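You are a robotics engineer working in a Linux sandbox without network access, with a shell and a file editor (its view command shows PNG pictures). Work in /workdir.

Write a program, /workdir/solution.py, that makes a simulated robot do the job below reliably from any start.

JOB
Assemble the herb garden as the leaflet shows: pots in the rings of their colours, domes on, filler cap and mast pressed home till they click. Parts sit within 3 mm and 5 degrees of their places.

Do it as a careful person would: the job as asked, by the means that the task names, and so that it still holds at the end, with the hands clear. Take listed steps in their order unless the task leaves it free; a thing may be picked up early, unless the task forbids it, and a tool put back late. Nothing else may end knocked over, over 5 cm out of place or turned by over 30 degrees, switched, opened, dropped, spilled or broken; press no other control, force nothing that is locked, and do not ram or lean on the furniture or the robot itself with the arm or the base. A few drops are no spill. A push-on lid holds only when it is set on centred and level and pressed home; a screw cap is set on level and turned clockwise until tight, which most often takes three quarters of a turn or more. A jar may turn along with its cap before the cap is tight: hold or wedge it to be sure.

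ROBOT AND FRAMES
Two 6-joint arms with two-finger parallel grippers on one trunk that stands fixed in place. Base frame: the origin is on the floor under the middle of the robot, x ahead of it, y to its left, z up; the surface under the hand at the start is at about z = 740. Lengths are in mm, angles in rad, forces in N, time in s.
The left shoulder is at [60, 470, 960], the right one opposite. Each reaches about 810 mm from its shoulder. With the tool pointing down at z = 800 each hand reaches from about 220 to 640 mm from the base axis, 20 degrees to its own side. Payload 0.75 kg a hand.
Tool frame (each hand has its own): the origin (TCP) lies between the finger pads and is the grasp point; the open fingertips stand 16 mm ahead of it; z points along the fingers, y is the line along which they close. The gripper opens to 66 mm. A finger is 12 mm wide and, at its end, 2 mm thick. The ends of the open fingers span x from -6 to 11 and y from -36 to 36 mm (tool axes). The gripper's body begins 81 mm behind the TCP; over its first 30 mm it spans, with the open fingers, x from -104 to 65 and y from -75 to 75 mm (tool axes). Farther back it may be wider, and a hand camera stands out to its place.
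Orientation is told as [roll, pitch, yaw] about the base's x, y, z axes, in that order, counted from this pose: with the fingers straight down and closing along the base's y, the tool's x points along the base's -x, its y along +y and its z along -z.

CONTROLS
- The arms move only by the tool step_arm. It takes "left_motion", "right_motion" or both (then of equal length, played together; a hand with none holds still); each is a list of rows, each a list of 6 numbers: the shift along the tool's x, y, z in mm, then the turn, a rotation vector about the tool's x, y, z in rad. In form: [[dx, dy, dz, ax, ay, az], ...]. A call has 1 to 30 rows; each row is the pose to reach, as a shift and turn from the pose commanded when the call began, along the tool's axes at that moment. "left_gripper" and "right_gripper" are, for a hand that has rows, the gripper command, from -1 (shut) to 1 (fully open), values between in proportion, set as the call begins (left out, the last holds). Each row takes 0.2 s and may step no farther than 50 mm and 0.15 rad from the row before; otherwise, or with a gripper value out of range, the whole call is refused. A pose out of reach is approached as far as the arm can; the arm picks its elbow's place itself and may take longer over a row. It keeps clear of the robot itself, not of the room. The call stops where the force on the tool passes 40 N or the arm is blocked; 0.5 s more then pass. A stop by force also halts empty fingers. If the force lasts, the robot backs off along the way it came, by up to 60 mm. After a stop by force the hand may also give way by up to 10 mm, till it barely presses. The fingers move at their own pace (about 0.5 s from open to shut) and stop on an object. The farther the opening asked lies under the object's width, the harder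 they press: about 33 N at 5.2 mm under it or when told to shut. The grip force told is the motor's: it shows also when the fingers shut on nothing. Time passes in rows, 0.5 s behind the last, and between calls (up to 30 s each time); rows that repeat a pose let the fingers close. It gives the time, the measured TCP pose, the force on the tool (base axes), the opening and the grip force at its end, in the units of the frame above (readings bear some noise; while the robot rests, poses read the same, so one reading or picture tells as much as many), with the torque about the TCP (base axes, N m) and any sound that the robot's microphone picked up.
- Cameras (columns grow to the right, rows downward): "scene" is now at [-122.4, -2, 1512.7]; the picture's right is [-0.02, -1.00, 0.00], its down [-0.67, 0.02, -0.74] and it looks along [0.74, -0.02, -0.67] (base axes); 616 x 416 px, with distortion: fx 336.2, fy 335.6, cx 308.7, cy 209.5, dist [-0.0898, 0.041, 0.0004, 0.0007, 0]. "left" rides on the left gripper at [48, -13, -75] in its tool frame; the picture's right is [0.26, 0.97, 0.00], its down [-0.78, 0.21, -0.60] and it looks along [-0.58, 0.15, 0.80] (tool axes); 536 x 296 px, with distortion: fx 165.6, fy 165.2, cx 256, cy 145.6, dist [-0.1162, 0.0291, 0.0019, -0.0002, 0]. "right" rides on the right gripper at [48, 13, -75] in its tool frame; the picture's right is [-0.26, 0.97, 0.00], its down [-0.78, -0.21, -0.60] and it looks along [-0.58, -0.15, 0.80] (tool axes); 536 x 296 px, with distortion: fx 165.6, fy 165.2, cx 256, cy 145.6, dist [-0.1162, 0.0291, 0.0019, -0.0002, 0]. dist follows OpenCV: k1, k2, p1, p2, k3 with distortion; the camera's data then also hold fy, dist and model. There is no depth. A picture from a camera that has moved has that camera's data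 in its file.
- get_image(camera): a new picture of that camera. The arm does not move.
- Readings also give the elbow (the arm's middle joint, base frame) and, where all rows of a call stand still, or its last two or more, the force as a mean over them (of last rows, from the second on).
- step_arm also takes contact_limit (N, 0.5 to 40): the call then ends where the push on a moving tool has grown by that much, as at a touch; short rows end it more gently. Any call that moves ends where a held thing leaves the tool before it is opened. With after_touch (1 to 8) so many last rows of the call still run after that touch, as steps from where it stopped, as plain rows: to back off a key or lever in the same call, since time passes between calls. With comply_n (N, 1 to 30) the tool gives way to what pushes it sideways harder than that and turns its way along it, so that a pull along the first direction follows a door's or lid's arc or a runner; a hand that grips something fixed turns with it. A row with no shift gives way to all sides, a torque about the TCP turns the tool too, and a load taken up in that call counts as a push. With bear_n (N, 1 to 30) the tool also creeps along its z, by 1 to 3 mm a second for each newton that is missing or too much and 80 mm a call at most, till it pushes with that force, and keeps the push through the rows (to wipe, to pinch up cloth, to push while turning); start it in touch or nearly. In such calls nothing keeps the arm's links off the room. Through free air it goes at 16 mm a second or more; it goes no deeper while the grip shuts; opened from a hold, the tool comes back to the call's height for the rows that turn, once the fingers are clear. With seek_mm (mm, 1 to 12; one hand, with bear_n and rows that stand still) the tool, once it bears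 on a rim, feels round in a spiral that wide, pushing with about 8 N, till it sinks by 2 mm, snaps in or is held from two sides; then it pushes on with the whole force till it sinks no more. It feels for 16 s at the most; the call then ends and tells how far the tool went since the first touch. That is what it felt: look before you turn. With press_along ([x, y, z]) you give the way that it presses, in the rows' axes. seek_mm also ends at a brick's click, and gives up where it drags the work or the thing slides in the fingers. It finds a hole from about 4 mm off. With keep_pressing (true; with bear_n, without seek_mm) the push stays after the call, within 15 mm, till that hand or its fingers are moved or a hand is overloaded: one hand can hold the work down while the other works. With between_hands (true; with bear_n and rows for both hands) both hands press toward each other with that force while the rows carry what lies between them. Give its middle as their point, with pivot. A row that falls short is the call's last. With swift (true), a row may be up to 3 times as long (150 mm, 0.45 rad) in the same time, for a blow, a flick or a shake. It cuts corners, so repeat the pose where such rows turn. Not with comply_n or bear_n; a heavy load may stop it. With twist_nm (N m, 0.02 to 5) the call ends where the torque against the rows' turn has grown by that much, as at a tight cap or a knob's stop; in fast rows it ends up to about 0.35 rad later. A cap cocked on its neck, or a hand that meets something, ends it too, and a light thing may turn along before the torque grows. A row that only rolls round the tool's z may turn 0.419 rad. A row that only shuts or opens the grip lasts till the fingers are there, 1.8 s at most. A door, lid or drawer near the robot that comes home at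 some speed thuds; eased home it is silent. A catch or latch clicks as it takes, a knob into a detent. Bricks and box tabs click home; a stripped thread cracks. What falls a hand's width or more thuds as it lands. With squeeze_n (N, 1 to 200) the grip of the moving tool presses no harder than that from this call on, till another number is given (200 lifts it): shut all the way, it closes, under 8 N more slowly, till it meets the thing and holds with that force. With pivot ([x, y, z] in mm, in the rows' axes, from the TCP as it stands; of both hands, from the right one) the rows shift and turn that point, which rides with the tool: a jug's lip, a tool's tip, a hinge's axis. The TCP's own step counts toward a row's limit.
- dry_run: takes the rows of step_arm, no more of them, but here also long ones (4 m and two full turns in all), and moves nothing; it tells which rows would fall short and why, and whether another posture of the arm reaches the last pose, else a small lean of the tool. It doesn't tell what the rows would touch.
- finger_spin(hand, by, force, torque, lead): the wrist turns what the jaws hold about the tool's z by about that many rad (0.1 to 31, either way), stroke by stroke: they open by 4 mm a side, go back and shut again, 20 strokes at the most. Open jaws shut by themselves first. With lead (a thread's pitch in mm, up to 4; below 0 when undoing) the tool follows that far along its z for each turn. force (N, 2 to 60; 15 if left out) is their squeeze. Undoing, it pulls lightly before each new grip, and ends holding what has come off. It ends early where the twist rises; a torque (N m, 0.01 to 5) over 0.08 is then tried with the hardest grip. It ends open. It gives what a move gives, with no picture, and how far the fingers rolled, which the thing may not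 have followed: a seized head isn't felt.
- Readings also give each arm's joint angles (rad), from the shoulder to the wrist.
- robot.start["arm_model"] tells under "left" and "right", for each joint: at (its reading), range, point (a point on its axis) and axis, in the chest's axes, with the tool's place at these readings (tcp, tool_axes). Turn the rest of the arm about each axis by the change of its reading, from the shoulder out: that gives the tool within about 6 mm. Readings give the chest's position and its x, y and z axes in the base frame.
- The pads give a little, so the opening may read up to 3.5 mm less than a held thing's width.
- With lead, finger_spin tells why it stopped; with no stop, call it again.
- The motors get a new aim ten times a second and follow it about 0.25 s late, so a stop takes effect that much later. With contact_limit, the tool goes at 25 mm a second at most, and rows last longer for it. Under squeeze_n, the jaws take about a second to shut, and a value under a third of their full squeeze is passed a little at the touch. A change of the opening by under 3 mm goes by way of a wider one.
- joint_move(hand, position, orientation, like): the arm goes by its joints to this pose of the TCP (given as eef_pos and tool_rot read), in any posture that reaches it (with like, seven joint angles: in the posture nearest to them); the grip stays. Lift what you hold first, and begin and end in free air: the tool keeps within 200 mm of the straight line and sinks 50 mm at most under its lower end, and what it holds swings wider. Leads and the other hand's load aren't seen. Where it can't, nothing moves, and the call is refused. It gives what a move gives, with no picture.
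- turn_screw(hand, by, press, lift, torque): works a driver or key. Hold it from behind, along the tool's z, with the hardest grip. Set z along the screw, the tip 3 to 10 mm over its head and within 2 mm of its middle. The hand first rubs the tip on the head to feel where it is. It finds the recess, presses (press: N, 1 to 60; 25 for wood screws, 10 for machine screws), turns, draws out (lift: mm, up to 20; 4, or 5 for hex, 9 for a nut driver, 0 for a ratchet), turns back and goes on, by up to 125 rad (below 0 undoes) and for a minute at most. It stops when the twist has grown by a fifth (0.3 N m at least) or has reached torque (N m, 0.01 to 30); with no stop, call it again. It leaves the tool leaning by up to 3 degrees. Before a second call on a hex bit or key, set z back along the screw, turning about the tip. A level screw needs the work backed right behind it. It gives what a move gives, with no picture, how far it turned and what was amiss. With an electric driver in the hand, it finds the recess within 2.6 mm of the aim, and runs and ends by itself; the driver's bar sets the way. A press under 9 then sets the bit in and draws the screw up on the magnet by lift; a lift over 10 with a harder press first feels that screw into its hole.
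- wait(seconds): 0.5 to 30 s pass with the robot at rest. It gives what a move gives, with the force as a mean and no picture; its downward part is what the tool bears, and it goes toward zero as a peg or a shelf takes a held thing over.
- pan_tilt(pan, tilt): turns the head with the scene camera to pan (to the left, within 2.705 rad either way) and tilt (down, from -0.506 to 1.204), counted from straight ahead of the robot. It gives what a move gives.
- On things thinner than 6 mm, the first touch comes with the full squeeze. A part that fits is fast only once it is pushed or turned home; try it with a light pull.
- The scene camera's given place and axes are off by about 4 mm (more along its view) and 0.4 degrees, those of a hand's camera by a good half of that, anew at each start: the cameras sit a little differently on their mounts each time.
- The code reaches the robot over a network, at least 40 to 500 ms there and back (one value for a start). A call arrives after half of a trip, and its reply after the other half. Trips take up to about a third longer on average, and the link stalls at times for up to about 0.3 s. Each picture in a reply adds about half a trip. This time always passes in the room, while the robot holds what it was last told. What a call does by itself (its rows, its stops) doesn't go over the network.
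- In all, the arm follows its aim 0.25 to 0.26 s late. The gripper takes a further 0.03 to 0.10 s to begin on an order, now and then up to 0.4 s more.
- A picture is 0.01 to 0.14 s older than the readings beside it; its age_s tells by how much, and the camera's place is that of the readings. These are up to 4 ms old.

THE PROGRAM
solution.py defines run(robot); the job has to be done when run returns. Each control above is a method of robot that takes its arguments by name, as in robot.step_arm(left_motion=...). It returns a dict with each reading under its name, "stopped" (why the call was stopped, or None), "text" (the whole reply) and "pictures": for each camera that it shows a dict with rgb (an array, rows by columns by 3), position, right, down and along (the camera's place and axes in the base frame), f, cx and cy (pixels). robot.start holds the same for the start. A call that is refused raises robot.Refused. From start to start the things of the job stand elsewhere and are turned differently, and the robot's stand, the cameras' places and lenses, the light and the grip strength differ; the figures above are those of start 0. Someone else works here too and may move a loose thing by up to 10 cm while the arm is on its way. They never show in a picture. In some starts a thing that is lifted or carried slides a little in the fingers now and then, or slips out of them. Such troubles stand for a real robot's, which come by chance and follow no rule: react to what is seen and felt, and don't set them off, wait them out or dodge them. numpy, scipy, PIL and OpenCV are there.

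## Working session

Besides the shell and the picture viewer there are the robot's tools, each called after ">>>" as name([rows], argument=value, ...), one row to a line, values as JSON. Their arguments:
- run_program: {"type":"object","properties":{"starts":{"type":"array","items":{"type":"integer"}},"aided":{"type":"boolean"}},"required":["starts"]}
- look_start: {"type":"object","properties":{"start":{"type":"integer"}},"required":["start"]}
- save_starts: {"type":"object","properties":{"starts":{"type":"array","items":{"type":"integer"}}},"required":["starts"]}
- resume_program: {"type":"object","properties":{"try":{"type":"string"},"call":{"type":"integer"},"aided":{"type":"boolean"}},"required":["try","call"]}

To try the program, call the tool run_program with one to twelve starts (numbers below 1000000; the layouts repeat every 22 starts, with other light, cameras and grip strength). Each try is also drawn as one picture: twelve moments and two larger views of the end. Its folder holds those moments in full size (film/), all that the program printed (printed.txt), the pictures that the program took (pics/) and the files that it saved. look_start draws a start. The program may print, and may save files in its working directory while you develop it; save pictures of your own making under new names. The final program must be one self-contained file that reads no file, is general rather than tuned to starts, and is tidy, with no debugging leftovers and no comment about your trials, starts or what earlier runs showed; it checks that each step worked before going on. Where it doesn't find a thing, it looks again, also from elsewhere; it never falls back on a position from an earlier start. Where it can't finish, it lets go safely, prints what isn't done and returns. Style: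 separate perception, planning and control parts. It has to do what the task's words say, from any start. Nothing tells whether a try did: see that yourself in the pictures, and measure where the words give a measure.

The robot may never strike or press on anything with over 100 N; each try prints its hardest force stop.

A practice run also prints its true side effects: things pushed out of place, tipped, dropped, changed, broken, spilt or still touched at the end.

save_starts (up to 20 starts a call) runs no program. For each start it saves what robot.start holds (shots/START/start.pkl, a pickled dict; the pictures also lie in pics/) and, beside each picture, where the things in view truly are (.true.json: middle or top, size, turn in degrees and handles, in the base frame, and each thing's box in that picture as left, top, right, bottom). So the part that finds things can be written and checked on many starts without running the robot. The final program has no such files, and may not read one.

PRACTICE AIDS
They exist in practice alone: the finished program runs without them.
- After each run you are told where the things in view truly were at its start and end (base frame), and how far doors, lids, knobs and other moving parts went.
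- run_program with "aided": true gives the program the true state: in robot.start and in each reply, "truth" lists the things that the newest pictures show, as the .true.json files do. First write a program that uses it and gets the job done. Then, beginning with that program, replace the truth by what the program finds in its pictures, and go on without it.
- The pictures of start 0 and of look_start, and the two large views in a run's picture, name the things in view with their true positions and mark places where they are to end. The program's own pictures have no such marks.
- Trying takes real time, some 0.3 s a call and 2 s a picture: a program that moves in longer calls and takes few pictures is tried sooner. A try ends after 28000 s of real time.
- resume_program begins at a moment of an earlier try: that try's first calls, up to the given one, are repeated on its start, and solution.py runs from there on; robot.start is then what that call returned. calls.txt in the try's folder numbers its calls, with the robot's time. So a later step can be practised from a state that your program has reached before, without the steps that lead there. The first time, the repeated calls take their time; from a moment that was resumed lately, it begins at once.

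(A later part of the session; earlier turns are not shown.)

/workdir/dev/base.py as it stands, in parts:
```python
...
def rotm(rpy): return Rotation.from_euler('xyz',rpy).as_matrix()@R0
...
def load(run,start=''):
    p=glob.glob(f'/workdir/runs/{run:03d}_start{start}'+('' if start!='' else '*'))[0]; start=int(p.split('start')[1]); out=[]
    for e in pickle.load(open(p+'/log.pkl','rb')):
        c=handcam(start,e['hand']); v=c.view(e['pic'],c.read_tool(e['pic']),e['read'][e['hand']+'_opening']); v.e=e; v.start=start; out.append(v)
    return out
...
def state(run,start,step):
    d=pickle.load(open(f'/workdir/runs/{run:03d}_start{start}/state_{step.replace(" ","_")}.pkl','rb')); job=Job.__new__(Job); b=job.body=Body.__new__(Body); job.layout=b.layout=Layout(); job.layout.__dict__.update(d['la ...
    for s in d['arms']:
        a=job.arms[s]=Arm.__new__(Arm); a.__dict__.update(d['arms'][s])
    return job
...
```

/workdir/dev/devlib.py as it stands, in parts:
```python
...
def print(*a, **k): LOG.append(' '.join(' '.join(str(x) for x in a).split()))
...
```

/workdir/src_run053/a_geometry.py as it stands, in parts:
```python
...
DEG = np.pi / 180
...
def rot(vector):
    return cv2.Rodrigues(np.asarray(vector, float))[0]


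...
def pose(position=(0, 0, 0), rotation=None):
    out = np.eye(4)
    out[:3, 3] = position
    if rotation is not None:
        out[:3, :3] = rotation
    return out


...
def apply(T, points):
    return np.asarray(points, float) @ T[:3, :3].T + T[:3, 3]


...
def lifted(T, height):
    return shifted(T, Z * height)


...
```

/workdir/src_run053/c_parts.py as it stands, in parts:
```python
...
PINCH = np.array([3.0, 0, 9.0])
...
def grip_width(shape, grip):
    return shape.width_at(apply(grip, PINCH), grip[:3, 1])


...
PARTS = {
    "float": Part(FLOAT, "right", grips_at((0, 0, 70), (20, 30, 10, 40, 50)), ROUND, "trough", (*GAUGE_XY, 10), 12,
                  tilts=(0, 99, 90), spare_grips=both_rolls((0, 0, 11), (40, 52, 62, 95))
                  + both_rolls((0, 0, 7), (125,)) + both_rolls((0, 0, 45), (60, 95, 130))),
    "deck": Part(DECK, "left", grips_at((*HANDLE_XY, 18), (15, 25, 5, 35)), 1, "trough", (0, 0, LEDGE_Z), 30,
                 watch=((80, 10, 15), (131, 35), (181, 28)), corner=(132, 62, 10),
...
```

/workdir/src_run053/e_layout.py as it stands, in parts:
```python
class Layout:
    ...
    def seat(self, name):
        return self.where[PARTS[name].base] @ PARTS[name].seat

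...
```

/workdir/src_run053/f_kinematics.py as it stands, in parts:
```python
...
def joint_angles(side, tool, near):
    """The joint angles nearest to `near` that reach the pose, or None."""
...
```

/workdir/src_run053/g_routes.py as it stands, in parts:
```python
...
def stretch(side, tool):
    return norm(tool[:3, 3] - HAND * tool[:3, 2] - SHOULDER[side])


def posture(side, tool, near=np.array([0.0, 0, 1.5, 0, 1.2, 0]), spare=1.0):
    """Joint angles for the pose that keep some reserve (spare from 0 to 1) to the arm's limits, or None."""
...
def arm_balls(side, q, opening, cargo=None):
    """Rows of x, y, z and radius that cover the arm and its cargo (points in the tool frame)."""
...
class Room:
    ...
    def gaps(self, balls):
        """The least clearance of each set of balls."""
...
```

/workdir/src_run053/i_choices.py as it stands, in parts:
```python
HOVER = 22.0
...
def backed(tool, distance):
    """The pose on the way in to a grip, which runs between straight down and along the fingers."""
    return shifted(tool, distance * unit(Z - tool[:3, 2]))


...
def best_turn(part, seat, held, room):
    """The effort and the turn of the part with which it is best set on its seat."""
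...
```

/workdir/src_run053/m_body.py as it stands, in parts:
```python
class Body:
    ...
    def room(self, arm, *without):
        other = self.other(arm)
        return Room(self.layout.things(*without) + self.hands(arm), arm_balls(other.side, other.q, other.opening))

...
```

View /workdir/m.png

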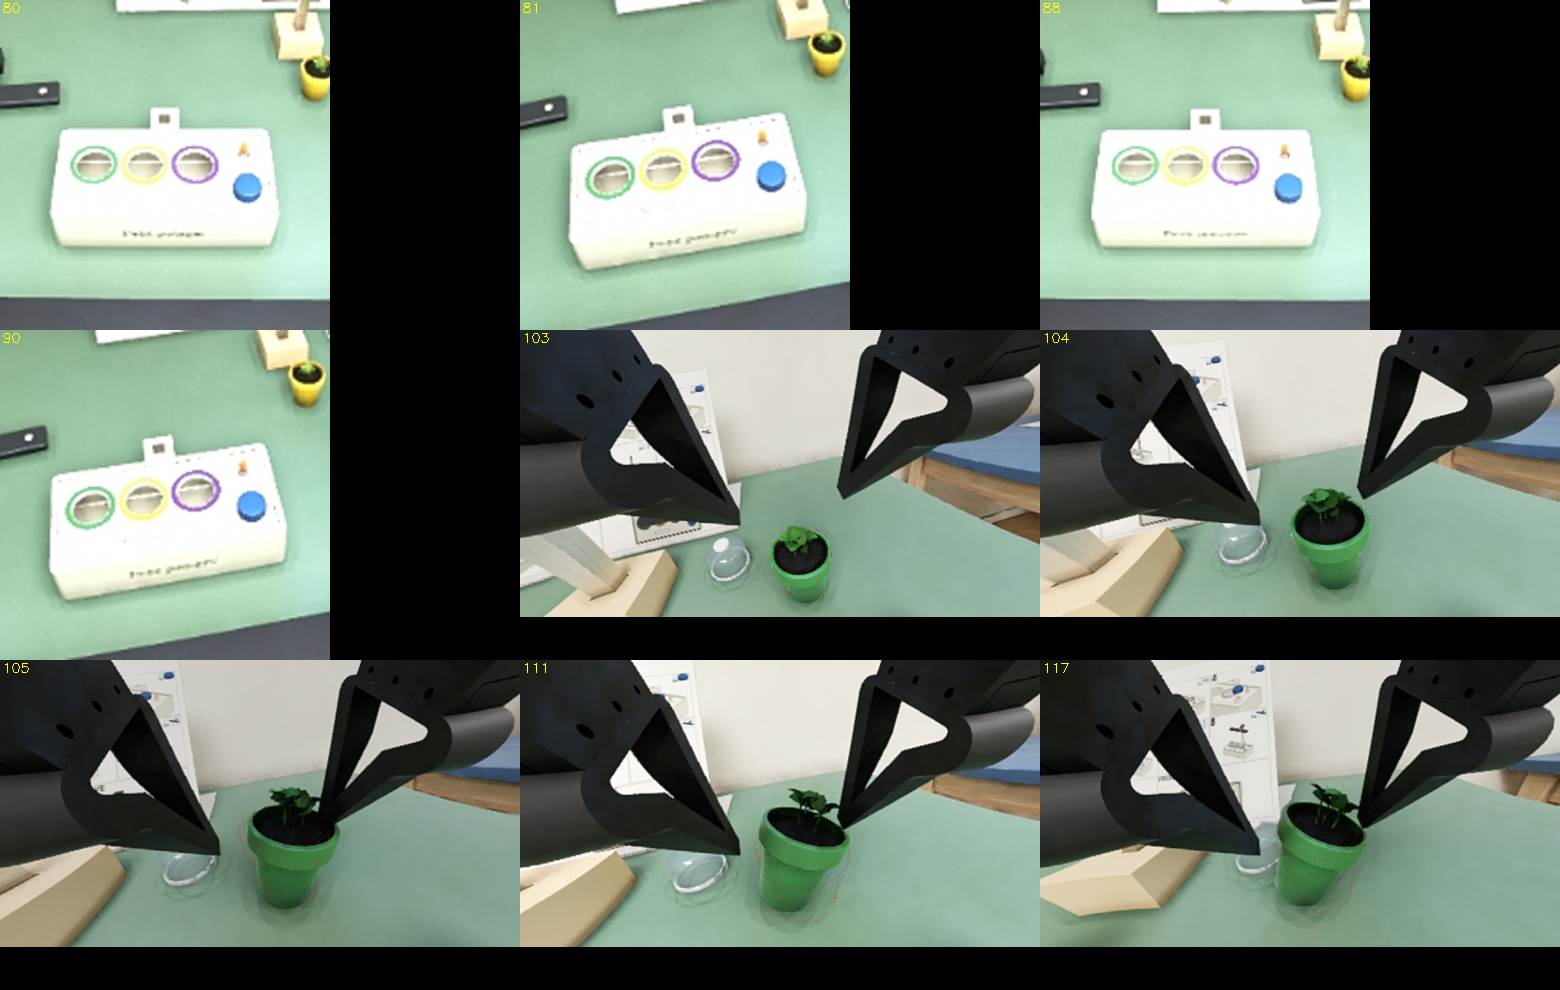

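```bash
cd /workdir/dev; cat ../src/m_arm.py ../src/i_choices.py; cat calls.py
```

```text
# ======================================================================
# Control
# ======================================================================

class Setback(Exception):
    """A step did not go as planned."""


# A picture or a reading that makes no sense counts as a setback too.
SETBACKS = (Setback, ArithmeticError, LookupError, ValueError)


class Link:
    """Calls the robot's controls, hands the readings to the arms, and keeps the last sound that a catch made."""

    def __init__(self, robot):
        self.robot, self.start = robot, robot.start
        self.arms, self.catch = [], None

    def __call__(self, control, **arguments):
        try:
            reply = getattr(self.robot, control)(**arguments)
        except self.robot.Refused as refusal:
            raise Setback(f"{control} was refused: {refusal}") from None
        for sound in re.findall("snap|click|pop", str(reply.get("heard"))):
            self.catch = "open" if sound == "pop" else "shut"
        for arm in self.arms:
            if arm.side + "_eef_pos" in reply:
                arm.note(reply)
        return reply


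class Arm:
    """Moves one tool to true poses, making up for the joints' offsets, play and softness."""

    STIFFNESS = np.array([170.0, 280.0, 280.0, 85.0, 250.0, 12.0])
    TOUCH = 13.0

    def __init__(self, link, side):
        self.link, self.side = link, side
        self.home = leaning(SHOULDER[side] + (280, 0, 70), 0, 0)
        self.offsets = np.zeros(6)
        self.trim = np.zeros((2, 6))
        self.going = np.zeros(6)
        self.strain = np.zeros(6)
        self.cargo, self.held, self.span = None, None, 0.0
        link.arms.append(self)
        self.note(link.start)
        self.command = self.read
        self.camera = HandCamera(link.start["pictures"][side], self.read, self.opening)

    @property
    def q(self):
        return self.read_q + self.offsets

    @property
    def tool(self):
        return chain(self.side, self.q)[0]

    def note(self, reply):
        side = self.side
        self.opening = reply[side + "_opening"]
        self.in_touch = norm(reply[side + "_contact_force"]) > self.TOUCH
        self.read_q = np.delete(reply[side + "_joint angles"], 2)
        turn = Rotation.from_euler("xyz", reply[side + "_tool_rot"]).as_matrix()
        self.note_pose(pose(reply[side + "_eef_pos"], turn @ FINGERS_DOWN))

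    def note_pose(self, read):
        """Refine the coarse joint readings by the finer reading of the tool's pose."""
        scale = np.array([1, 1, 1, 200, 200, 200.0])
        jacobian = arm_jacobian(self.side, self.read_q) * scale[:, None]
        miss = twist_between(chain(self.side, self.read_q)[0], read) * scale
        self.read_q = self.read_q + np.linalg.solve(jacobian.T @ jacobian + 100 * np.eye(6), jacobian.T @ miss)
        self.read = read

    def look(self):
        picture = self.link("get_image", camera=self.side)["pictures"][self.side]
        self.note_pose(self.camera.read_tool(picture))
        return self.camera.view(picture, self.tool, self.opening)

    def lead(self, q, going):
        """How far each joint's aim must lie ahead of it while it goes down (-1) or up (1)."""
        torque = gravity_torque(self.side, q)
        middle = np.array([0, -5, -6, 0, 0, 0]) - torque * (0, 2.9, 0, 10, 8, 10)
        play = np.array([2.5, 12 + 1.1 * torque[1], 7.3, 2.5, 3, 3])
        return (middle + going * play) / 1000 + self.trim.mean(0) + going * (self.trim[1] - self.trim[0]) / 2

    def rows(self, path, forces=0.0):
        """The poses to command so that the joints follow the path and the tool pushes with the forces."""
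        aims, before = [], self.q + self.strain
        for q, force in zip(path, np.broadcast_to(forces, (len(path), 3))):
            self.strain = arm_jacobian(self.side, q)[:3].T @ force / 1000 / self.STIFFNESS
            aim = q + self.strain
            self.going = np.clip(self.going + (aim - before) / 0.0008, -1, 1)
            aims.append(chain(self.side, aim - self.offsets + self.lead(q, self.going))[0])
            before = aim
        return aims

    def run(self, path, opening=None):
        play({self: self.rows(path)}, **({} if opening is None else self.fingers(opening)))

    def learn(self, wanted):
        """Adjust the leads by what the last free move fell short of the wanted joint angles."""
        if self.in_touch:
            return
        short = np.clip(wanted - self.q, -0.03, 0.03)
        share = np.array([1 - self.going, 1 + self.going]) / 2
        self.trim += short * (0.3 + 0.7 * share) * (0.4, 0.7, 0.5, 0.15, 0.2, 0.15)

    def miss(self, goal):
        twist = twist_between(self.tool, goal)
        return norm(twist[:3]) + 60 * norm(twist[3:])

    def trace(self, goals, step, spare):
        poses = [T for a, b in zip([self.tool] + goals, goals) for T in straight(a, b, step)]
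        return follow(self.side, self.q, poses, spare)

    def can_reach(self, goals):
        return self.trace(goals, 2.5, 0.3) is not None

    def way_through(self, goals, step):
        path = self.trace(goals, step, 0.0)
        if path is None:
            raise Setback(f"the {self.side} arm cannot reach there")
        return path

    def glide(self, *goals, step=25.0):
        """Go straight through the goals, which may lie in touch with something."""
        self.run(self.way_through(list(goals), step))

    def steer(self, *goals, step):
        """Go straight through goals in free air."""
        path = self.way_through(list(goals), step)
        self.run(path)
        self.learn(path[-1])

    def press(self, depth, newtons):
        """Go straight down, push, and ease off to a light touch that cannot pull on the work."""
        path = self.way_through([lifted(self.tool, -depth)], 2.0)
        way = self.rows(path, -Z)
        push = self.rows(path[-1:] * 6, -np.outer(np.linspace(2, newtons, 6), Z))
        play({self: way + push + push[-1:] * 3 + push[-2::-2]})
        self.strain = np.zeros(6)

    def fingers(self, opening):
        return {self.side + "_gripper": float(np.clip(opening / 33 - 1, -1, 1))}

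    def grip(self, opening):
        play({self: [self.command] * 2}, **self.fingers(opening))

    def feel_cargo(self):
        """The fingers close much farther once a held part has left them."""
        if self.cargo and self.opening < self.span / 2:
            lost, self.cargo = self.cargo, None
            raise Setback(f"the {lost} has slipped out of the hand")

    def release(self):
        self.grip(self.opening + 12)
        self.glide(drawn_in(self.side, backed(self.tool, 45), REACH), step=12)

    def park(self):
        self.link("joint_move", hand=self.side, position=self.home[:3, 3].tolist(), orientation=[0, 0, 0])
        self.command = self.home


def play(aims, **options):
    """Send each arm through its poses and let it settle; all lists are equally long."""
    arms = list(aims)
    frames, before = [], [arm.command for arm in arms]
    for frame in zip(*aims.values()):
        twists = [twist_between(a, b) for a, b in zip(before, frame)]
        count = 1 + int(max(max(norm(t[:3]) / 45, norm(t[3:]) / 0.14) for t in twists))
        frames += [[nudged(a, t * (k + 1) / count) for a, t in zip(before, twists)] for k in range(count)]
        before = frame
    frames.append(before)
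    for first in range(0, len(frames), 30):
        chunk = frames[first:first + 30]
        for k, arm in enumerate(arms):
            local = [inv(arm.command) @ frame[k] for frame in chunk]
            options[arm.side + "_motion"] = [np.r_[T[:3, 3], rotvec(T[:3, :3])].tolist() for T in local]
        reply = arms[0].link("step_arm", **options)
        cut_short = reply["stopped"] or "out of reach" in reply["text"]
        for arm, last in zip(arms, chunk[-1]):
            arm.command = arm.read if cut_short else last
        if cut_short:
            raise Setback(reply["stopped"] or "a pose was out of reach")


HOVER = 22.0
REGRASPS = 4
# Turns of the hand about the pinch, away from the true grip: none, slight ones, and larger ones.
SKEWS = [[np.eye(4)]] + [[pose(PINCH - abs(a) * size / 6 * Z, rot(size * DEG * np.array([a, 0, b]))) @ pose(-PINCH)
                          for a in (-0.8, 0, 0.8) for b in (-1, 0, 1) if a or b] for size in (14, 28)]


def backed(tool, distance):
    """The pose on the way in to a grip, which runs between straight down and along the fingers."""
    return shifted(tool, distance * unit(Z - tool[:3, 2]))


def effort(side, poses, room, opening):
    """How awkward the poses are for the arm; infinite if one is out of reach or touches something."""
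    postures = [posture(side, poses[0])]
    if postures[0] is None or follow(side, postures[0], straight(poses[0], poses[-1])) is None:
        return np.inf
    postures += [posture(side, tool, postures[0]) for tool in poses[1:]]
    if any(q is None for q in postures):
        return np.inf
    gap = room.gaps([arm_balls(side, q, opening) for q in postures]).min()
    if gap < 0.5:
        return np.inf
    q, wrist_bend = postures[0], min(abs(q[4]) for q in postures)
    strain = (max(max(stretch(side, tool) for tool in poses) - 540, 0) / 25) ** 2 + (max(q[1] - 1.02, 0) / 0.06) ** 2
    return strain + 8 * np.exp(-gap / 4) + 0.4 * (q[3] ** 2 + q[5] ** 2) + 0.1 / wrist_bend ** 2


def easiest(options, cost):
    """The least cost and the option that has it."""
    costs = [cost(option) for option in options]
    return min(costs), options[int(np.argmin(costs))]


def taking_effort(side, tool, room, opening):
    return effort(side, [tool, lifted(tool, 45), backed(tool, 20), backed(tool, 45), backed(tool, 70)], room, opening)


def best_turn(part, seat, held, room):
    """The effort and the turn of the part with which it is best set on its seat."""
    def cost(turn):
        tool = seat @ turn @ inv(held)
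        return effort(part.hand, [tool, backed(tool, 20), backed(tool, 50), lifted(tool, part.entry + HOVER)],
                      room, grip_width(part.shape, inv(held)) + 8)

    return easiest(part.turns, cost)


def best_grip(part, lies, seat, room):
    """The effort and the tool's pose in the part's frame that serve best both to take it and to set it."""
    plans = []
    for rank, grip in enumerate(part.grips):
        opening = grip_width(part.shape, grip) + 12
        taking, turn = easiest(part.turns, lambda t: taking_effort(part.hand, lies @ t @ grip, room, opening))
        plans.append((0.4 * rank + taking + best_turn(part, seat, inv(grip), room)[0], turn @ grip))
        if plans[-1][0] < 0.4 * rank + 1.0:
            break
    return min(plans, key=lambda plan: plan[0])


def best_touch(side, point, room):
    """The effort and the tool's pose with which the shut fingertips best come down on the point."""
    tools = [leaning(point, bearing(side, point), lean * DEG) @ pose(-FINGERTIP) for lean in (15, 25, 35, 45)]
    return easiest(tools, lambda tool: taking_effort(side, tool, room, 0))


def best_viewpoint(side, target, distance, turn, lean, room):
    """A clear viewpoint near the one that is turned so far from the arm's own bearing."""
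    def candidate(change):
        extra_turn, extra_lean, extra_distance = change
        return viewpoint(side, target, distance + extra_distance,
                         bearing(side, target) + turn + extra_turn * DEG, lean + extra_lean * DEG)

    def cost(change):
        q = posture(side, candidate(change))
        gap = -1 if q is None else room.gaps([arm_balls(side, q, 66)])[0]
        return np.inf if gap < 12 else norm(np.divide(change, (15, 10, 20))) + max(30 - gap, 0) / 4

    for leans in ((0, -10, 10, 20), (-25, -40, -55)):
        least, change = easiest(list(itertools.product((0, -15, 15, -30, 30), leans, (0, 20, 45, 80))), cost)
        if least < np.inf:
            return candidate(change)
    return None


def clear_spots(side, room, count=6):
    """The roomiest spots of the table within easy reach, some way apart."""
    spots = np.array([SHOULDER[side] * (1, 1, 0) + (reach * np.cos(angle), reach * np.sin(angle), TABLE_Z + 20)
                      for reach in (430, 480, 380, 530, 330, 580) for angle in np.arange(-1.1, 1.15, 0.1)])
    spots, chosen = spots[np.abs(spots[:, 1]) < 450], []
    for spot in spots[np.argsort(-clearance(room.things, spots, 100.0), kind="stable")]:
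        if all(norm(spot - other) > 110 for other in chosen):
            chosen.append(spot)
    return chosen[:count]


class Regrasp:
    """Plans how a part that cannot be fitted as it lies is set down anew, several times over if need be.

    For each grip and each place on the table it works out the effort that still lies ahead from there.
    """

    def __init__(self, part, seat, room):
        self.part, self.room, self.grips = part, room, part.grips + part.spare_grips
        outline = part.shape.hull_points()
        stops = [(upright(*spot[:2], 0, yaw * DEG) @ part.shape.resting(tilt), 5 + 2 * rank)
                 for spot in clear_spots(part.hand, room) for yaw in range(0, 360, 30)
                 for rank, tilt in enumerate(part.tilts)]
        stops = [stop for stop in stops if clearance(room.things, apply(stop[0], outline)).min() > 20]
        self.places, tolls = [place for place, _ in stops], [toll for _, toll in stops]
        quarter_turns = part.turns[::max(len(part.turns) // 4, 1)]
        reaching = np.reshape([self.best_tool(place, grip, quarter_turns[:4 if abs(place[2, 2]) < 0.9 else 1])[0]
                               for place in self.places for grip in self.grips], (-1, len(self.grips)))
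        self.after_grip = np.r_[[rank / 2 + best_turn(part, seat, inv(grip), room)[0]
                                 for rank, grip in enumerate(part.grips)], [np.inf] * len(part.spare_grips)]
        for _ in range(REGRASPS):
            self.after_place = tolls + (reaching + self.after_grip).min(1)
            self.after_grip = np.vstack([self.after_grip, reaching + self.after_place[:, None]]).min(0)

    def best_tool(self, place, grip, turns):
        """The effort and the tool's pose with which the part is best gripped like that at the place."""
        tools = [place @ turn @ grip for turn in turns]
        from_above = [tool for tool in tools if tool[2, 2] < -0.4 and abs(tool[2, 1]) < 0.55]
        if not from_above:
            return np.inf, None
        opening = grip_width(self.part.shape, grip) + 12
        return easiest(from_above, lambda tool: taking_effort(self.part.hand, tool, self.room, opening))

    def next_grip(self, lies):
        """The tool's poses in the part's frame before and after the fingers close on it, or None.

        Where no grip is in reach, the fingers come a little askew, and the part turns as they close.
        """
        for skews in SKEWS:
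            options = [(*self.best_tool(lies, grip @ skew, self.part.turns), after, skew)
                       for grip, after in zip(self.grips, self.after_grip) for skew in skews]
            cost, tool, after, skew = min(options, key=lambda option: option[0] + option[2])
            if cost + after < np.inf:
                return inv(lies) @ tool, inv(lies) @ tool @ inv(skew)
        return None

    def as_it_hangs(self, tool, held):
        """The place and the tool's pose that bring the held part down on a clear spot without tipping it."""
        side, shape = self.part.hand, self.part.shape

        def on(spot):
            lies = pose(spot, rot(Z * (bearing(side, spot) - bearing(side, tool[:3, 3]))) @ (tool @ held)[:3, :3])
            return shifted(lies, (*(spot - shape.middle(lies))[:2], TABLE_Z - shape.lowest(lies)))

        def cost(place):
            gap = clearance(self.room.things, apply(place, shape.hull_points())).min()
            return taking_effort(side, place @ inv(held), self.room, 66) + max(20 - gap, 0)

        _, place = easiest([on(spot) for spot in clear_spots(side, self.room)], cost)
        return place, place @ inv(held)

    def next_place(self, tool, held):
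        """The place where to set the held part down and the tool's pose for it; any place, if none leads on.

        Where the fingers would meet the table first, they let go just above it.
        """
        best, least = self.as_it_hangs(tool, held), np.inf
        places = sorted(zip(self.places, self.after_place.clip(0, 200)), key=lambda pair: pair[1])
        for drop, (place, ahead) in itertools.product((0, 8), places):
            if ahead + 10 * drop < least:
                cost, there = self.best_tool(lifted(place, drop), inv(held), self.part.turns)
                if ahead + 10 * drop + cost < least:
                    best, least = (place, there), ahead + 10 * drop + cost
        return best


def farthest_reach(trough):
    """The most that an arm must stretch to fit a part with the trough standing there."""
    where, most = {"trough": trough}, 0.0
    for name, part in PARTS.items():
        where[name] = where[part.base] @ part.seat
        above = lifted(where[name], part.entry + HOVER)
        turns = part.turns[::max(len(part.turns) // 8, 1)]
        most = max(most, min(stretch(part.hand, above @ turn @ grip) for turn in turns for grip in part.grips[:2]))
    return most


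def best_trough_place(start, things):
    """Where to draw the trough so that both arms reach all of it and it touches nothing on its way."""
    outline = TROUGH.hull_points()

    def cost(goal):
        twist = twist_between(start, goal)
        return (max(farthest_reach(goal) - 545, 0) / 10) ** 2 + norm(twist[:3]) / 80 + (twist[5] / (15 * DEG)) ** 2

    def crowding(goal):
        way = np.vstack([apply(T, outline) for T in straight(start, goal, 40)])
        return (max(22 - clearance(things, way).min(), 0) / 4) ** 2

    goals = [upright(x, y, TABLE_Z, yaw * DEG)
             for x in range(360, 431, 14) for y in range(-50, 31, 10) for yaw in range(-114, -83, 6)]
    best, least = start, cost(start)
    for own, goal in sorted(((cost(goal), goal) for goal in goals), key=lambda pair: pair[0]):
        if own < least and own + crowding(goal) < least:
            best, least = goal, own + crowding(goal)
    return best
import sys,pickle,numpy as np
np.set_printoptions(precision=2,suppress=True,linewidth=220)
run,start,a,b=map(int,sys.argv[1:5])
L=pickle.load(open(f'/workdir/runs/{run:03d}_start{start}/log.pkl','rb'))
off=int(sys.argv[5]) if len(sys.argv)>5 else 0
for i,c in enumerate(L['calls'],1+off):
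    if a<=i<=b:
        o=c['out']; s=[k for k in ('left','right') if k+'_motion' in c['args']]
        if c['name']!='step_arm': print(i,c['name'],c['args']); continue
        s=s[0]; m=np.array(c['args'][s+'_motion'])
        print(i,s,len(m),'last',m[-1],'g',c['args'].get(s+'_gripper'),'pos',o[s+'_eef_pos'],'rot',o[s+'_tool_rot'],'F',o[s+'_contact_force'],'op',o[s+'_opening'],o.get('heard') or '',o.get('stopped') or '')
```

```bash
cd /workdir/dev; cat > t1.py <<'E'
from base import *
L=pickle.load(open('/workdir/runs/053_start1123/log.pkl','rb'))
for k in list(range(219,232))+list(range(251,260)):
    c=L['calls'][k]; o=c['out']
    print(k+1,c['name'],len(c['args'].get('right_motion',[])),np.array(c['args']['right_motion'][-1]) if 'right_motion' in c['args'] else '',o.get('right_eef_pos'),o.get('right_joint angles'),o.get('right_contact_force'))
for k in (103,104,105,109,110,111):
    e=L['views'][k]; f=e['fits'][-1]; t=[t for t in e['truth'] if t['name']=='basil pot'][0]
    print(k,e['call'],'tool',e['tool'][:3,3],'z',e['tool'][:3,2],'fit',f[1][:3,3],'rim in tool',apply(inv(e['tool'])@f[1],(0,0,55)),t['centre'],t['tilt'])
E
python t1.py
```

```text
220 step_arm 18 [-34.65 142.04 154.67  -0.4   -0.43  -1.53] [371.6, -329.4, 876.7] [0.124, 0.112, 0.0, 2.201, 0.707, 0.89, -1.944] [-2.3, -1.1, 1.1]
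221 get_image 0  None None None
222 step_arm 5 [13.06  7.05 51.18 -0.02  0.01  0.01] [369.8, -314.1, 830.0] [0.171, 0.241, 0.0, 2.232, 0.826, 0.759, -2.065] [0.9, -0.1, 2.3]
223 get_image 0  None None None
224 step_arm 3 [ 4.59 -5.79 20.04  0.01 -0.   -0.01] [371.5, -310.0, 808.0] [0.187, 0.309, 0.0, 2.231, 0.876, 0.703, -2.122] [-2.7, -0.5, 1.5]
225 get_image 0  None None None
226 step_arm 2 [ 0.23  0.44  0.63 -0.    0.   -0.01] [372.4, -309.1, 807.1] [0.192, 0.314, 0.0, 2.224, 0.866, 0.703, -2.115] [-2.3, -1.1, -0.4]
227 get_image 0  None None None
228 step_arm 2 [ -8.51  -3.67 -14.46   0.04  -0.01  -0.01] [375.5, -307.6, 815.2] [0.192, 0.29, 0.0, 2.225, 0.874, 0.703, -2.122] [2.9, 0.1, -1.5]
229 get_image 0  None None None
230 step_arm 2 [11.81  9.76 15.82 -0.05  0.01  0.03] [371.6, -309.4, 805.6] [0.19, 0.314, 0.0, 2.231, 0.88, 0.696, -2.128] [-0.7, -0.2, 1.3]
231 step_arm 3 [ 0.  0.  0.  0. -0. -0.] [370.9, -309.7, 804.8] [0.188, 0.319, 0.0, 2.231, 0.88, 0.7, -2.128] [-0.2, -0.3, 1.8]
232 step_arm 6 [-32.99  -5.88 -52.32   0.03  -0.02  -0.02] [370.3, -308.5, 854.3] [0.188, 0.18, 0.0, 2.208, 0.761, 0.817, -1.969] [-0.3, 0.4, -4.1]
252 step_arm 12 [ 154.2   -16.28 -234.12    0.03    0.44    0.1 ] [342.7, -474.9, 1028.2] [-0.017, -0.248, 0.0, 1.943, 0.0, 1.442, -0.045] [4.4, 0.0, 0.3]
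253 step_arm 15 [-286.     63.36  161.45   -0.     -0.53   -0.  ] [620.7, -405.5, 873.5] [0.134, 0.522, 0.0, 1.548, -0.113, 0.55, 0.192] [-3.8, -1.2, 0.4]
254 get_image 0  None None None
255 step_arm 5 [13.29  4.58 45.55 -0.   -0.   -0.01] [633.8, -397.9, 829.1] [0.145, 0.639, 0.0, 1.513, -0.133, 0.466, 0.211] [-5.3, -1.0, 2.6]
256 get_image 0  None None None
257 step_arm 3 [ 5.79 -3.77 22.47  0.01  0.    0.  ] [639.9, -402.5, 808.3] [0.136, 0.693, 0.0, 1.492, -0.141, 0.428, 0.211] [-4.4, -1.2, 2.0]
258 get_image 0  None None None
259 wait 0  [640.5, -402.8, 808.1] [0.136, 0.695, 0.0, 1.491, -0.145, 0.428, 0.213] [-4.2, -0.9, 1.7]
260 wait 0  [640.7, -402.7, 808.2] [0.136, 0.695, 0.0, 1.489, -0.145, 0.428, 0.213] [-4.2, 0.1, 1.9]
103 254 tool [ 618.79 -404.44  875.8 ] z [ 0.5   0.01 -0.86] fit [ 640.13 -407.17  741.66] rim in tool [21.36 -3.57 79.07] [642.0, -408.0, 777.0] 0
104 256 tool [ 631.99 -396.92  831.67] z [ 0.51  0.01 -0.86] fit [ 641.13 -407.48  741.62] rim in tool [  9.97 -10.84  34.65] [642.0, -408.0, 777.0] 0
105 258 tool [ 638.81 -401.36  810.89] z [ 0.51  0.01 -0.86] fit [ 645.25 -409.51  743.67] rim in tool [ 0.82 -8.34 13.69] [644.0, -412.0, 780.0] 12
109 272 tool [ 623.64 -412.11  874.41] z [ 0.5   0.01 -0.86] fit [ 641.63 -412.99  741.2 ] rim in tool [23.98 -1.34 76.57] [643.0, -414.0, 777.0] 0
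110 274 tool [ 634.4  -405.47  831.07] z [ 0.51  0.01 -0.86] fit [ 642.12 -413.23  741.96] rim in tool [10.9  -7.94 33.12] [643.0, -414.0, 777.0] 0
111 276 tool [ 642.01 -409.62  812.33] z [ 0.51  0.01 -0.86] fit [ 642.12 -414.41  740.31] rim in tool [ 8.8  -4.64 14.54] [649.0, -413.0, 781.0] 22
```

```bash
cd /workdir/dev; cat > cmdq.py <<'E'
from base import *
def trace(run,start,st,n,side='right'):
    L=pickle.load(open(f'/workdir/runs/{run:03d}_start{start}/log.pkl','rb'))
    d=pickle.load(open(f'/workdir/runs/{run:03d}_start{start}/state_{st}.pkl','rb')); a=d['arms'][side]; C=a['command']; q=a['read_q']
    print(st,'trim',a['trim']*1000)
    for k in range(d['call'],min(d['call']+n,len(L['calls']))):
        c=L['calls'][k]; o=c['out']
        if side+'_motion' in c['args']:
            m=np.array(c['args'][side+'_motion'][-1]); C=C@pose(m[:3],rot(m[3:]))
            R=pose(o[side+'_eef_pos'],rotm(o[side+'_tool_rot'])); q=np.delete(o[side+'_joint angles'],2)
            if o['stopped']: C=R
            qc=joint_angles(side,C,q)
            print(k+1,len(c['args'][side+'_motion']),'cmd',np.round(qc*1000)[:3],'q',q*1000,'cmd-q',np.round((qc-q)*1000),o[side+'_contact_force'])
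if __name__=='__main__': trace(int(sys.argv[1]),int(sys.argv[2]),sys.argv[3],int(sys.argv[4]))
E
for s in float deck cap pressing_cap; do python cmdq.py 53 1123 $s 0; done; python cmdq.py 53 1123 green_pot 24;python cmdq.py 53 1123 green_pot1 33; python cmdq.py 53 1123 green_pot2 18;  python cmdq.py 53 1123 green_pot3 18; python cmdq.py 53 1123 green_pot4 18
```

```text
float trim [[ 1.31  4.17  6.61 -0.4  -0.76  1.51]
 [-0.28 -1.76  3.47 -0.15 -1.46  0.19]]
deck trim [[  1.1    8.8   -6.27   1.37   3.26   1.22]
 [ -0.97   1.88 -11.56  -0.1    2.54  -0.07]]
cap trim [[ 0.18  8.5   0.05  2.41  1.74 -1.33]
 [-1.86  0.86 -5.61  0.81  1.11 -1.83]]
pressing_cap trim [[ 2.26 11.32 -0.98  3.17 -4.02 -0.62]
 [-0.45  5.39  1.16  1.94 -0.38 -2.37]]
green_pot trim [[ 2.74  2.12  3.94  1.54 -2.6  -0.45]
 [ 1.92 -3.69  3.44  0.82 -0.96 -0.86]]
193 18 cmd [ -33.  111. 2196.] q [  -33.   108.  2213.   661.   951. -2065.] cmd-q [ -0.   3. -17.   4.   7.  -2.] [-3.5, -0.8, 0.9]
195 5 cmd [  12.  228. 2262.] q [    9.   229.  2258.   761.   808. -2175.] cmd-q [ 3. -1.  4.  7. -0.  0.] [0.0, -1.1, 2.2]
197 3 cmd [  30.  293. 2269.] q [   31.   290.  2272.   822.   747. -2232.] cmd-q [-1.  3. -3.  2.  6. -1.] [0.8, 0.0, 2.1]
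199 2 cmd [  26.  295. 2249.] q [   33.   293.  2262.   819.   752. -2227.] cmd-q [ -7.   2. -13.   1.  10.  -5.] [-2.3, 0.7, 0.8]
201 2 cmd [  24.  294. 2264.] q [   30.   295.  2262.   822.   759. -2234.] cmd-q [-6. -1.  2.  0.  4.  0.] [0.4, 0.3, 1.5]
203 2 cmd [  22.  295. 2262.] q [   28.   297.  2264.   824.   759. -2234.] cmd-q [-6. -2. -2. -4.  3.  2.] [0.1, 0.0, 2.0]
204 3 cmd [  22.  295. 2262.] q [   28.   297.  2264.   820.   759. -2231.] cmd-q [-6. -2. -2. -0.  3. -1.] [-1.7, 0.7, 3.9]
205 6 cmd [  22.  132. 2227.] q [   28.   166.  2236.   723.   866. -2080.] cmd-q [ -6. -34.  -9.  -2.  11.  -2.] [0.0, -0.5, -4.1]
207 26 cmd [ 494.   81. 2026.] q [  494.    82.  2025.   586.   787. -1290.] cmd-q [-0. -1.  1.  2. -1.  1.] [3.3, 1.3, -2.1]
210 3 cmd [ 494.   81. 2026.] q [  487.    77.  2032.   592.   798. -1299.] cmd-q [  7.   4.  -6.  -4. -12.  10.] [2.9, 1.2, -0.5]
211 5 cmd [ 453.  -41. 1963.] q [  449.   -42.  1976.   538.   939. -1236.] cmd-q [  4.   1. -13.  -4.  -6.  11.] [-0.1, 0.6, -2.8]
212 16 cmd [  -8. -244. 1923.] q [ -35. -265. 1929.   19. 1459.  -59.] cmd-q [ 27.  21.  -6. -19.  -7.  32.] [-2.5, 0.2, -2.6]
green_pot1 trim [[ 9.58  7.97  2.27 -2.36 -0.9   2.71]
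 [ 1.43 15.82 -2.21 -1.45 -1.24  4.16]]
215 9 cmd [ 419. -170. 2363.] q [ 398. -197. 2356.   44.  709. -129.] cmd-q [ 21.  27.   7. -25. -14.  32.] [-0.2, 0.6, 2.0]
219 8 cmd [   6. -222. 1928.] q [ -19. -244. 1944.   19. 1442.  -54.] cmd-q [ 25.  22. -16. -25.   8.  33.] [-3.7, 0.2, -2.0]
220 18 cmd [ 134.  139. 2188.] q [  124.   112.  2201.   707.   890. -1944.] cmd-q [ 10.  27. -13.  -6. -13.   4.] [-2.3, -1.1, 1.1]
222 5 cmd [ 183.  272. 2228.] q [  171.   241.  2232.   826.   759. -2065.] cmd-q [ 12.  31.  -4. -15. -18.  17.] [0.9, -0.1, 2.3]
224 3 cmd [ 199.  341. 2215.] q [  187.   309.  2231.   876.   703. -2122.] cmd-q [ 12.  32. -16.  -4. -14.  10.] [-2.7, -0.5, 1.5]
226 2 cmd [ 201.  342. 2214.] q [  192.   314.  2224.   866.   703. -2115.] cmd-q [  9.  28. -10.   1. -14.   1.] [-2.3, -1.1, -0.4]
228 2 cmd [ 200.  286. 2228.] q [  192.   290.  2225.   874.   703. -2122.] cmd-q [  8.  -4.   3.  -2. -16.   9.] [2.9, 0.1, -1.5]
230 2 cmd [ 199.  343. 2230.] q [  190.   314.  2231.   880.   696. -2128.] cmd-q [  9.  29.  -1.  -7. -13.  15.] [-0.7, -0.2, 1.3]
231 3 cmd [ 199.  343. 2230.] q [  188.   319.  2231.   880.   700. -2128.] cmd-q [ 11.  24.  -1.  -7. -17.  15.] [-0.2, -0.3, 1.8]
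232 6 cmd [ 198.  176. 2195.] q [  188.   180.  2208.   761.   817. -1969.] cmd-q [ 10.  -4. -13.  -8. -10.  18.] [-0.3, 0.4, -4.1]
237 5 cmd [ 204.   90. 2157.] q [  195.    89.  2169.   696.   913. -1864.] cmd-q [  9.   1. -12.  -5. -11.  12.] [-0.6, -0.5, -3.6]
240 22 cmd [ 122.  679. 1483.] q [ 115.  667. 1470.  -56.  483.  134.] cmd-q [  7.  12.  13. -38. -14.  33.] [1.3, 0.1, 0.9]
241 4 cmd [ 120.  706. 1496.] q [ 117.  691. 1491.  -65.  436.  141.] cmd-q [  3.  15.   5. -40.  -9.  37.] [0.5, 0.1, 1.0]
242 5 cmd [ 118.  724. 1484.] q [ 115.  702. 1489.  -73.  421.  152.] cmd-q [  3.  22.  -5. -40. -12.  33.] [-3.8, 0.6, 3.4]
243 3 cmd [ 118.  724. 1484.] q [ 113.  702. 1489.  -68.  417.  147.] cmd-q [  5.  22.  -5. -45.  -8.  38.] [-0.5, 0.2, 0.7]
244 5 cmd [ 123.  562. 1538.] q [ 117.  585. 1532.  -30.  492.  119.] cmd-q [  6. -23.   6. -38.  -7.  31.] [6.1, 1.3, -1.6]
245 16 cmd [   4. -254. 1941.] q [ -21. -250. 1934.    3. 1452.  -47.] cmd-q [ 25.  -4.   7. -19.  -3.  28.] [3.9, -0.7, 1.2]
green_pot2 trim [[ 17.19  24.91   1.4  -16.31  -8.52  15.66]
 [  8.22  24.85   3.31  -9.88  -2.75  16.66]]
248 12 cmd [  84.  401. 1686.] q [  73.  384. 1688.   52.  628.  -91.] cmd-q [ 11.  17.  -2. -35. -17.  29.] [-5.4, 0.5, 0.9]
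252 12 cmd [  11. -253. 1944.] q [ -17. -248. 1943.    0. 1442.  -45.] cmd-q [ 28.  -5.   1. -18.   7.  31.] [4.4, 0.0, 0.3]
253 15 cmd [ 146.  545. 1532.] q [ 134.  522. 1548. -113.  550.  192.] cmd-q [ 12.  23. -16. -34. -10.  27.] [-3.8, -1.2, 0.4]
255 5 cmd [ 149.  661. 1499.] q [ 145.  639. 1513. -133.  466.  211.] cmd-q [  4.  22. -14. -34.  -9.  27.] [-5.3, -1.0, 2.6]
257 3 cmd [ 142.  721. 1469.] q [ 136.  693. 1492. -141.  428.  211.] cmd-q [  6.  28. -23. -41.   1.  38.] [-4.4, -1.2, 2.0]
261 3 cmd [ 142.  721. 1469.] q [ 136.  695. 1489. -145.  428.  213.] cmd-q [  6.  26. -20. -37.   1.  36.] [-3.1, -1.4, 1.8]
262 5 cmd [ 148.  562. 1532.] q [ 138.  578. 1536. -105.  499.  185.] cmd-q [ 10. -16.  -4. -37.  -0.  29.] [5.3, 0.0, -1.8]
263 16 cmd [   7. -248. 1936.] q [ -19. -244. 1934.    2. 1452.  -40.] cmd-q [ 26.  -4.   2. -19.  -0.  28.] [3.2, 0.0, 1.7]
green_pot3 trim [[ 19.01  28.13  -7.01 -23.41  -3.76  22.42]
 [  8.49  35.64  -1.19 -15.99  -0.45  21.95]]
266 12 cmd [  74.  415. 1672.] q [  66.  400. 1681.   45.  628.  -82.] cmd-q [  8.  15.  -9. -34. -11.  27.] [-4.6, -0.1, 0.4]
270 13 cmd [  13. -252. 1939.] q [  -9. -257. 1944.   -5. 1457.  -35.] cmd-q [ 22.   5.  -5. -19.  -6.  26.] [2.6, -0.3, -1.1]
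271 15 cmd [ 130.  552. 1521.] q [ 119.  536. 1534. -106.  548.  169.] cmd-q [ 11.  16. -13. -34.  -3.  32.] [-4.4, 0.0, 0.8]
273 5 cmd [ 135.  662. 1492.] q [ 127.  641. 1508. -122.  464.  185.] cmd-q [  8.  21. -16. -35.  -1.  33.] [-4.2, -1.0, 1.0]
275 3 cmd [ 129.  718. 1468.] q [ 119.  689. 1482. -127.  431.  183.] cmd-q [ 10.  29. -14. -42.  -0.  46.] [-4.0, -1.3, 2.1]
279 3 cmd [ 129.  718. 1468.] q [ 119.  696. 1480. -126.  429.  183.] cmd-q [ 10.  22. -12. -43.   2.  46.] [-2.6, -0.5, 1.9]
280 5 cmd [ 131.  570. 1522.] q [ 119.  586. 1524.  -87.  497.  152.] cmd-q [ 12. -16.  -2. -45.   2.  43.] [5.5, 0.5, -2.2]
281 16 cmd [   9. -242. 1935.] q [ -17. -230. 1918.    2. 1464.  -33.] cmd-q [ 26. -12.  17. -22. -13.  25.] [2.4, 0.2, -0.5]
green_pot4 trim [[ 20.61  24.27  -1.77 -26.72   0.18  25.58]
 [  8.04  31.94   4.44 -19.62  -2.9   26.44]]
284 13 cmd [ 109.  443. 1624.] q [  96.  419. 1641.   35.  651.  -75.] cmd-q [ 13.  24. -17. -29.  -9.  25.] [-4.3, -0.3, 0.5]
288 13 cmd [  15. -253. 1943.] q [ -14. -250. 1932.   -7. 1452.  -42.] cmd-q [ 29.  -3.  11. -20.  -4.  35.] [4.0, 0.5, 1.4]
289 15 cmd [ 110.  591. 1458.] q [ 101.  576. 1464.  159.  593. -290.] cmd-q [  9.  15.  -6. -30. -13.  25.] [-4.7, -0.8, 0.0]
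291 4 cmd [ 115.  692. 1433.] q [ 105.  674. 1438.  175.  522. -304.] cmd-q [ 10.  18.  -5. -26. -23.  18.] [-4.4, -0.4, 1.1]
293 3 cmd [ 125.  751. 1406.] q [ 117.  733. 1414.  175.  476. -319.] cmd-q [  8.  18.  -8. -37. -11.  31.] [-5.2, -0.6, 2.0]
297 3 cmd [ 125.  751. 1406.] q [ 117.  733. 1410.  175.  478. -319.] cmd-q [  8.  18.  -4. -37. -13.  31.] [-4.2, -0.2, 0.9]
298 5 cmd [ 131.  598. 1466.] q [ 120.  613. 1478.  175.  536. -321.] cmd-q [ 11. -15. -12. -48.   3.  50.] [5.0, 0.8, -2.3]
299 17 cmd [  13. -252. 1947.] q [ -12. -248. 1950.   -9. 1440.  -28.] cmd-q [ 25.  -4.  -3. -19.   7.  28.] [3.9, -0.4, 0.5]
```

```bash
cd /workdir/dev; grep -l "commanded pose is now" ../runs/0[3-5]*/log.txt | head -40; cat > t1.py <<'E'
from base import *
j=state(53,1123,'green pot1'); L=pickle.load(open('/workdir/runs/053_start1123/log.pkl','rb'))
e=L['views'][96]; held=inv(e['tool'])@e['fits'][0][1]; arm=j.arms['right']; part=PARTS['green pot']; seat=j.layout.seat('green pot'); room=j.body.room(arm,'green pot')
print(best_turn(part,seat,held,room)[0])
print([round(stretch('right',lifted(seat@t@inv(held),part.entry+HOVER))) for t in part.turns])
for g in part.grips: print(round(np.arccos(-g[2,2])/DEG), best_turn(part,seat,inv(g),room)[0], min(round(stretch('right',lifted(seat@t@g,part.entry+HOVER))) for t in part.turns))
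for t in part.turns:
    tool=seat@t@inv(held); poses=[tool, backed(tool, 20), backed(tool, 50), lifted(tool, part.entry + HOVER)]
    qs=[posture('right',p) for p in poses]
    if all(q is not None for q in qs): print(room.gaps([arm_balls('right',q,grip_width(part.shape,inv(held))+8) for q in qs]), apply(inv(held),PINCH))
print([apply(g,PINCH) for g in part.grips])
E
python t1.py; sed -n 215,288p ../src/c_parts.py
```

```text
../runs/031_start329/log.txt
../runs/031_start334/log.txt
../runs/035_start369/log.txt
../runs/035_start370/log.txt
../runs/037_start369/log.txt
../runs/037_start380/log.txt
../runs/037_start382/log.txt
../runs/038_start387/log.txt
../runs/038_start388/log.txt
../runs/038_start389/log.txt
../runs/038_start390/log.txt
../runs/038_start393/log.txt
../runs/038_start398/log.txt
../runs/040_start407/log.txt
../runs/040_start409/log.txt
../runs/040_start410/log.txt
../runs/053_start1123/log.txt
inf
[610, 588, 571, 560, 556, 561, 572, 590, 612, 637, 662, 687, 709, 727, 741, 749, 752, 749, 740, 726, 707, 685, 661, 635]
20 7.736832105673449 590
30 4.783939706090654 554
10 inf 626
40 5.35965003959445 521
50 6.216341981623188 491
[ 0.02 16.06 35.   34.41] [-0.34  2.21 55.35]
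[ 0.02 16.09 40.31 41.51] [-0.34  2.21 55.35]
[ 0.02 19.02 41.03 45.03] [-0.34  2.21 55.35]
[ 0.02 19.35 35.38 46.08] [-0.34  2.21 55.35]
[ 0.02 18.28 30.31 44.73] [-0.34  2.21 55.35]
[ 0.02 15.41 25.05 41.18] [-0.34  2.21 55.35]
[ 0.02 12.08 25.05 33.76] [-0.34  2.21 55.35]
[array([ 0. ,  0. , 57.5]), array([ 0. ,  0. , 57.5]), array([ 0. ,  0. , 57.5]), array([ 0. ,  0. , 57.5]), array([ 0. ,  0. , 57.5])]


def grips_at(point, leans, heading=0.0):
    """Tool poses that pinch at the point, one for each lean (degrees), the best first."""
    return [leaning(point, heading, lean * DEG) @ pose(-PINCH) for lean in leans]


def both_rolls(point, leans, heading=0.0):
    """Those grips, and the same with the hand rolled over."""
    return grips_at(point, leans, heading) + grips_at(point, np.negative(leans), heading + np.pi)


class Part:
    """How a part is held and where it goes.

    It looks the same after a turn by 1 / folds, sits at `seat` on its base,
    first meets the base when it is `entry` above that seat, and is lined up `clear` above that.
    Where it hides its seat from the hand that holds it, the other hand watches: `watch` gives
    the point to look at, and the headings and leans (degrees) of the viewpoints, all counted from the seat.
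    A tight part without a lead-in goes in corner first: `corner` gives that corner's
    x and y, and how far above the seat it meets the hole. A `loose` part has to be centred by hand.
    It can rest on the table at the `tilts` (degrees about its x axis, the steadiest first);
    the `spare_grips` serve only to move it or to turn it over.
    """

    def __init__(self, shape, hand, grips, folds, base, seat, entry, clear=4, watch=None, corner=None,
                 loose=False, clicks=False, tilts=(0,), spare_grips=()):
        self.shape, self.hand, self.grips = shape, hand, grips
        self.turns = [upright(0, 0, 0, 2 * np.pi * k / folds) for k in range(folds)]
        self.base, self.seat, self.entry, self.clear = base, pose(seat), entry, clear
        self.watch, self.corner, self.loose, self.clicks = watch, corner, loose, clicks
        self.tilts, self.spare_grips = tilts, list(spare_grips)


def grip_width(shape, grip):
    return shape.width_at(apply(grip, PINCH), grip[:3, 1])


ROUND = 24
# The deck settles against the trough's left and rear walls; pots and domes make up for that within their play.
POT_XY = {colour: (x + 1.2, y - 0.85) for colour, (x, y) in RING_XY.items()}
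PARTS = {
    "float": Part(FLOAT, "right", grips_at((0, 0, 70), (20, 30, 10, 40, 50)), ROUND, "trough", (*GAUGE_XY, 10), 12,
                  tilts=(0, 99, 90), spare_grips=both_rolls((0, 0, 11), (40, 52, 62, 95))
                  + both_rolls((0, 0, 7), (125,)) + both_rolls((0, 0, 45), (60, 95, 130))),
    "deck": Part(DECK, "left", grips_at((*HANDLE_XY, 18), (15, 25, 5, 35)), 1, "trough", (0, 0, LEDGE_Z), 30,
                 watch=((80, 10, 15), (131, 35), (181, 28)), corner=(132, 62, 10),
                 spare_grips=both_rolls((*HANDLE_XY, 18), (15, 35), np.pi) + grips_at((*HANDLE_XY, 18), (55,), np.pi)
                 + grips_at((*HANDLE_XY, 18), (45, 55))),
    "cap": Part(CAP, "right", grips_at((0, 0, 12), (15, 25, 5, 35, 45)), ROUND, "deck", (*NECK_XY, 6.3), 12,
                loose=True, clicks=True, tilts=(0, 90, 180),
                spare_grips=both_rolls((0, 0, 11), (35, 55)) + both_rolls((0, 0, 8.5), (90,))
                + both_rolls((0, 0, 6), (125, 145, 170))),
    **{colour + " pot": Part(POTS[colour], "right", grips_at((0, 0, 57.5), (20, 30, 10, 40, 50)), ROUND,
                             "deck", (*xy, -40), 46, loose=True, tilts=(0, 80),
                             spare_grips=both_rolls((0, 0, 50), (35, 50, 65, 80, 110, 130)))
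       for colour, xy in POT_XY.items()},
    **{colour + " dome": Part(DOME, "right", grips_at((0, 0, 22), (25, 35, 15, 45, 5)), ROUND,
                              "deck", (*xy, 10.7), 8, corner=(-16, 16, 8), loose=True, tilts=(0, 180, 90),
                              spare_grips=both_rolls((0, 0, 16), (35, 55, 90, 125, 145)))
       for colour, xy in POT_XY.items()},
    "mast": Part(MAST, "right", grips_at((0, 0, 170), (45, 40, 50)) + grips_at((-3, 0, 170), (58,)), 4,
                 "trough", (*SOCKET_XY, 22), 50, clear=7, watch=((0, 0, 58), (23, 35), (76, 30)), clicks=True,
                 tilts=(90, 0), spare_grips=both_rolls((-3, 0, 115), (70, 90, 110))
                 + both_rolls((-3, 0, 170), (75, 90)) + both_rolls((-3, 0, 60), (90, 110, 130))),
    "lamp": Part(LAMP, "left", grips_at((0, -30.5, 13.5), (45, 40, 49, 35), np.pi / 2)
                 + grips_at((-32, -74.5, 11), (35, 42, 25)), 1, "mast", (0, 0, TENON_Z), 30,
                 watch=((0, 0, 15), (128, 32), (202, 32)), tilts=(0, -90, 170),
                 spare_grips=both_rolls((0, -30.5, 5), (135, 145, 190), np.pi / 2)
                 + both_rolls((0, -33.5, 12), (0, 20, -30), np.pi / 2) + grips_at((0, -33.5, 14), (55,), np.pi / 2)
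                 + both_rolls((32, -74.5, 11), (20, 42), np.pi) + both_rolls((-32, -74.5, 11), (20,))
                 + both_rolls((32, -74.5, 3), (145,), np.pi) + both_rolls((-32, -74.5, 3), (145,))),
}
SHAPES = {"trough": TROUGH, "leaflet": LEAFLET, "holder": HOLDER, **{name: part.shape for name, part in PARTS.items()}}
```

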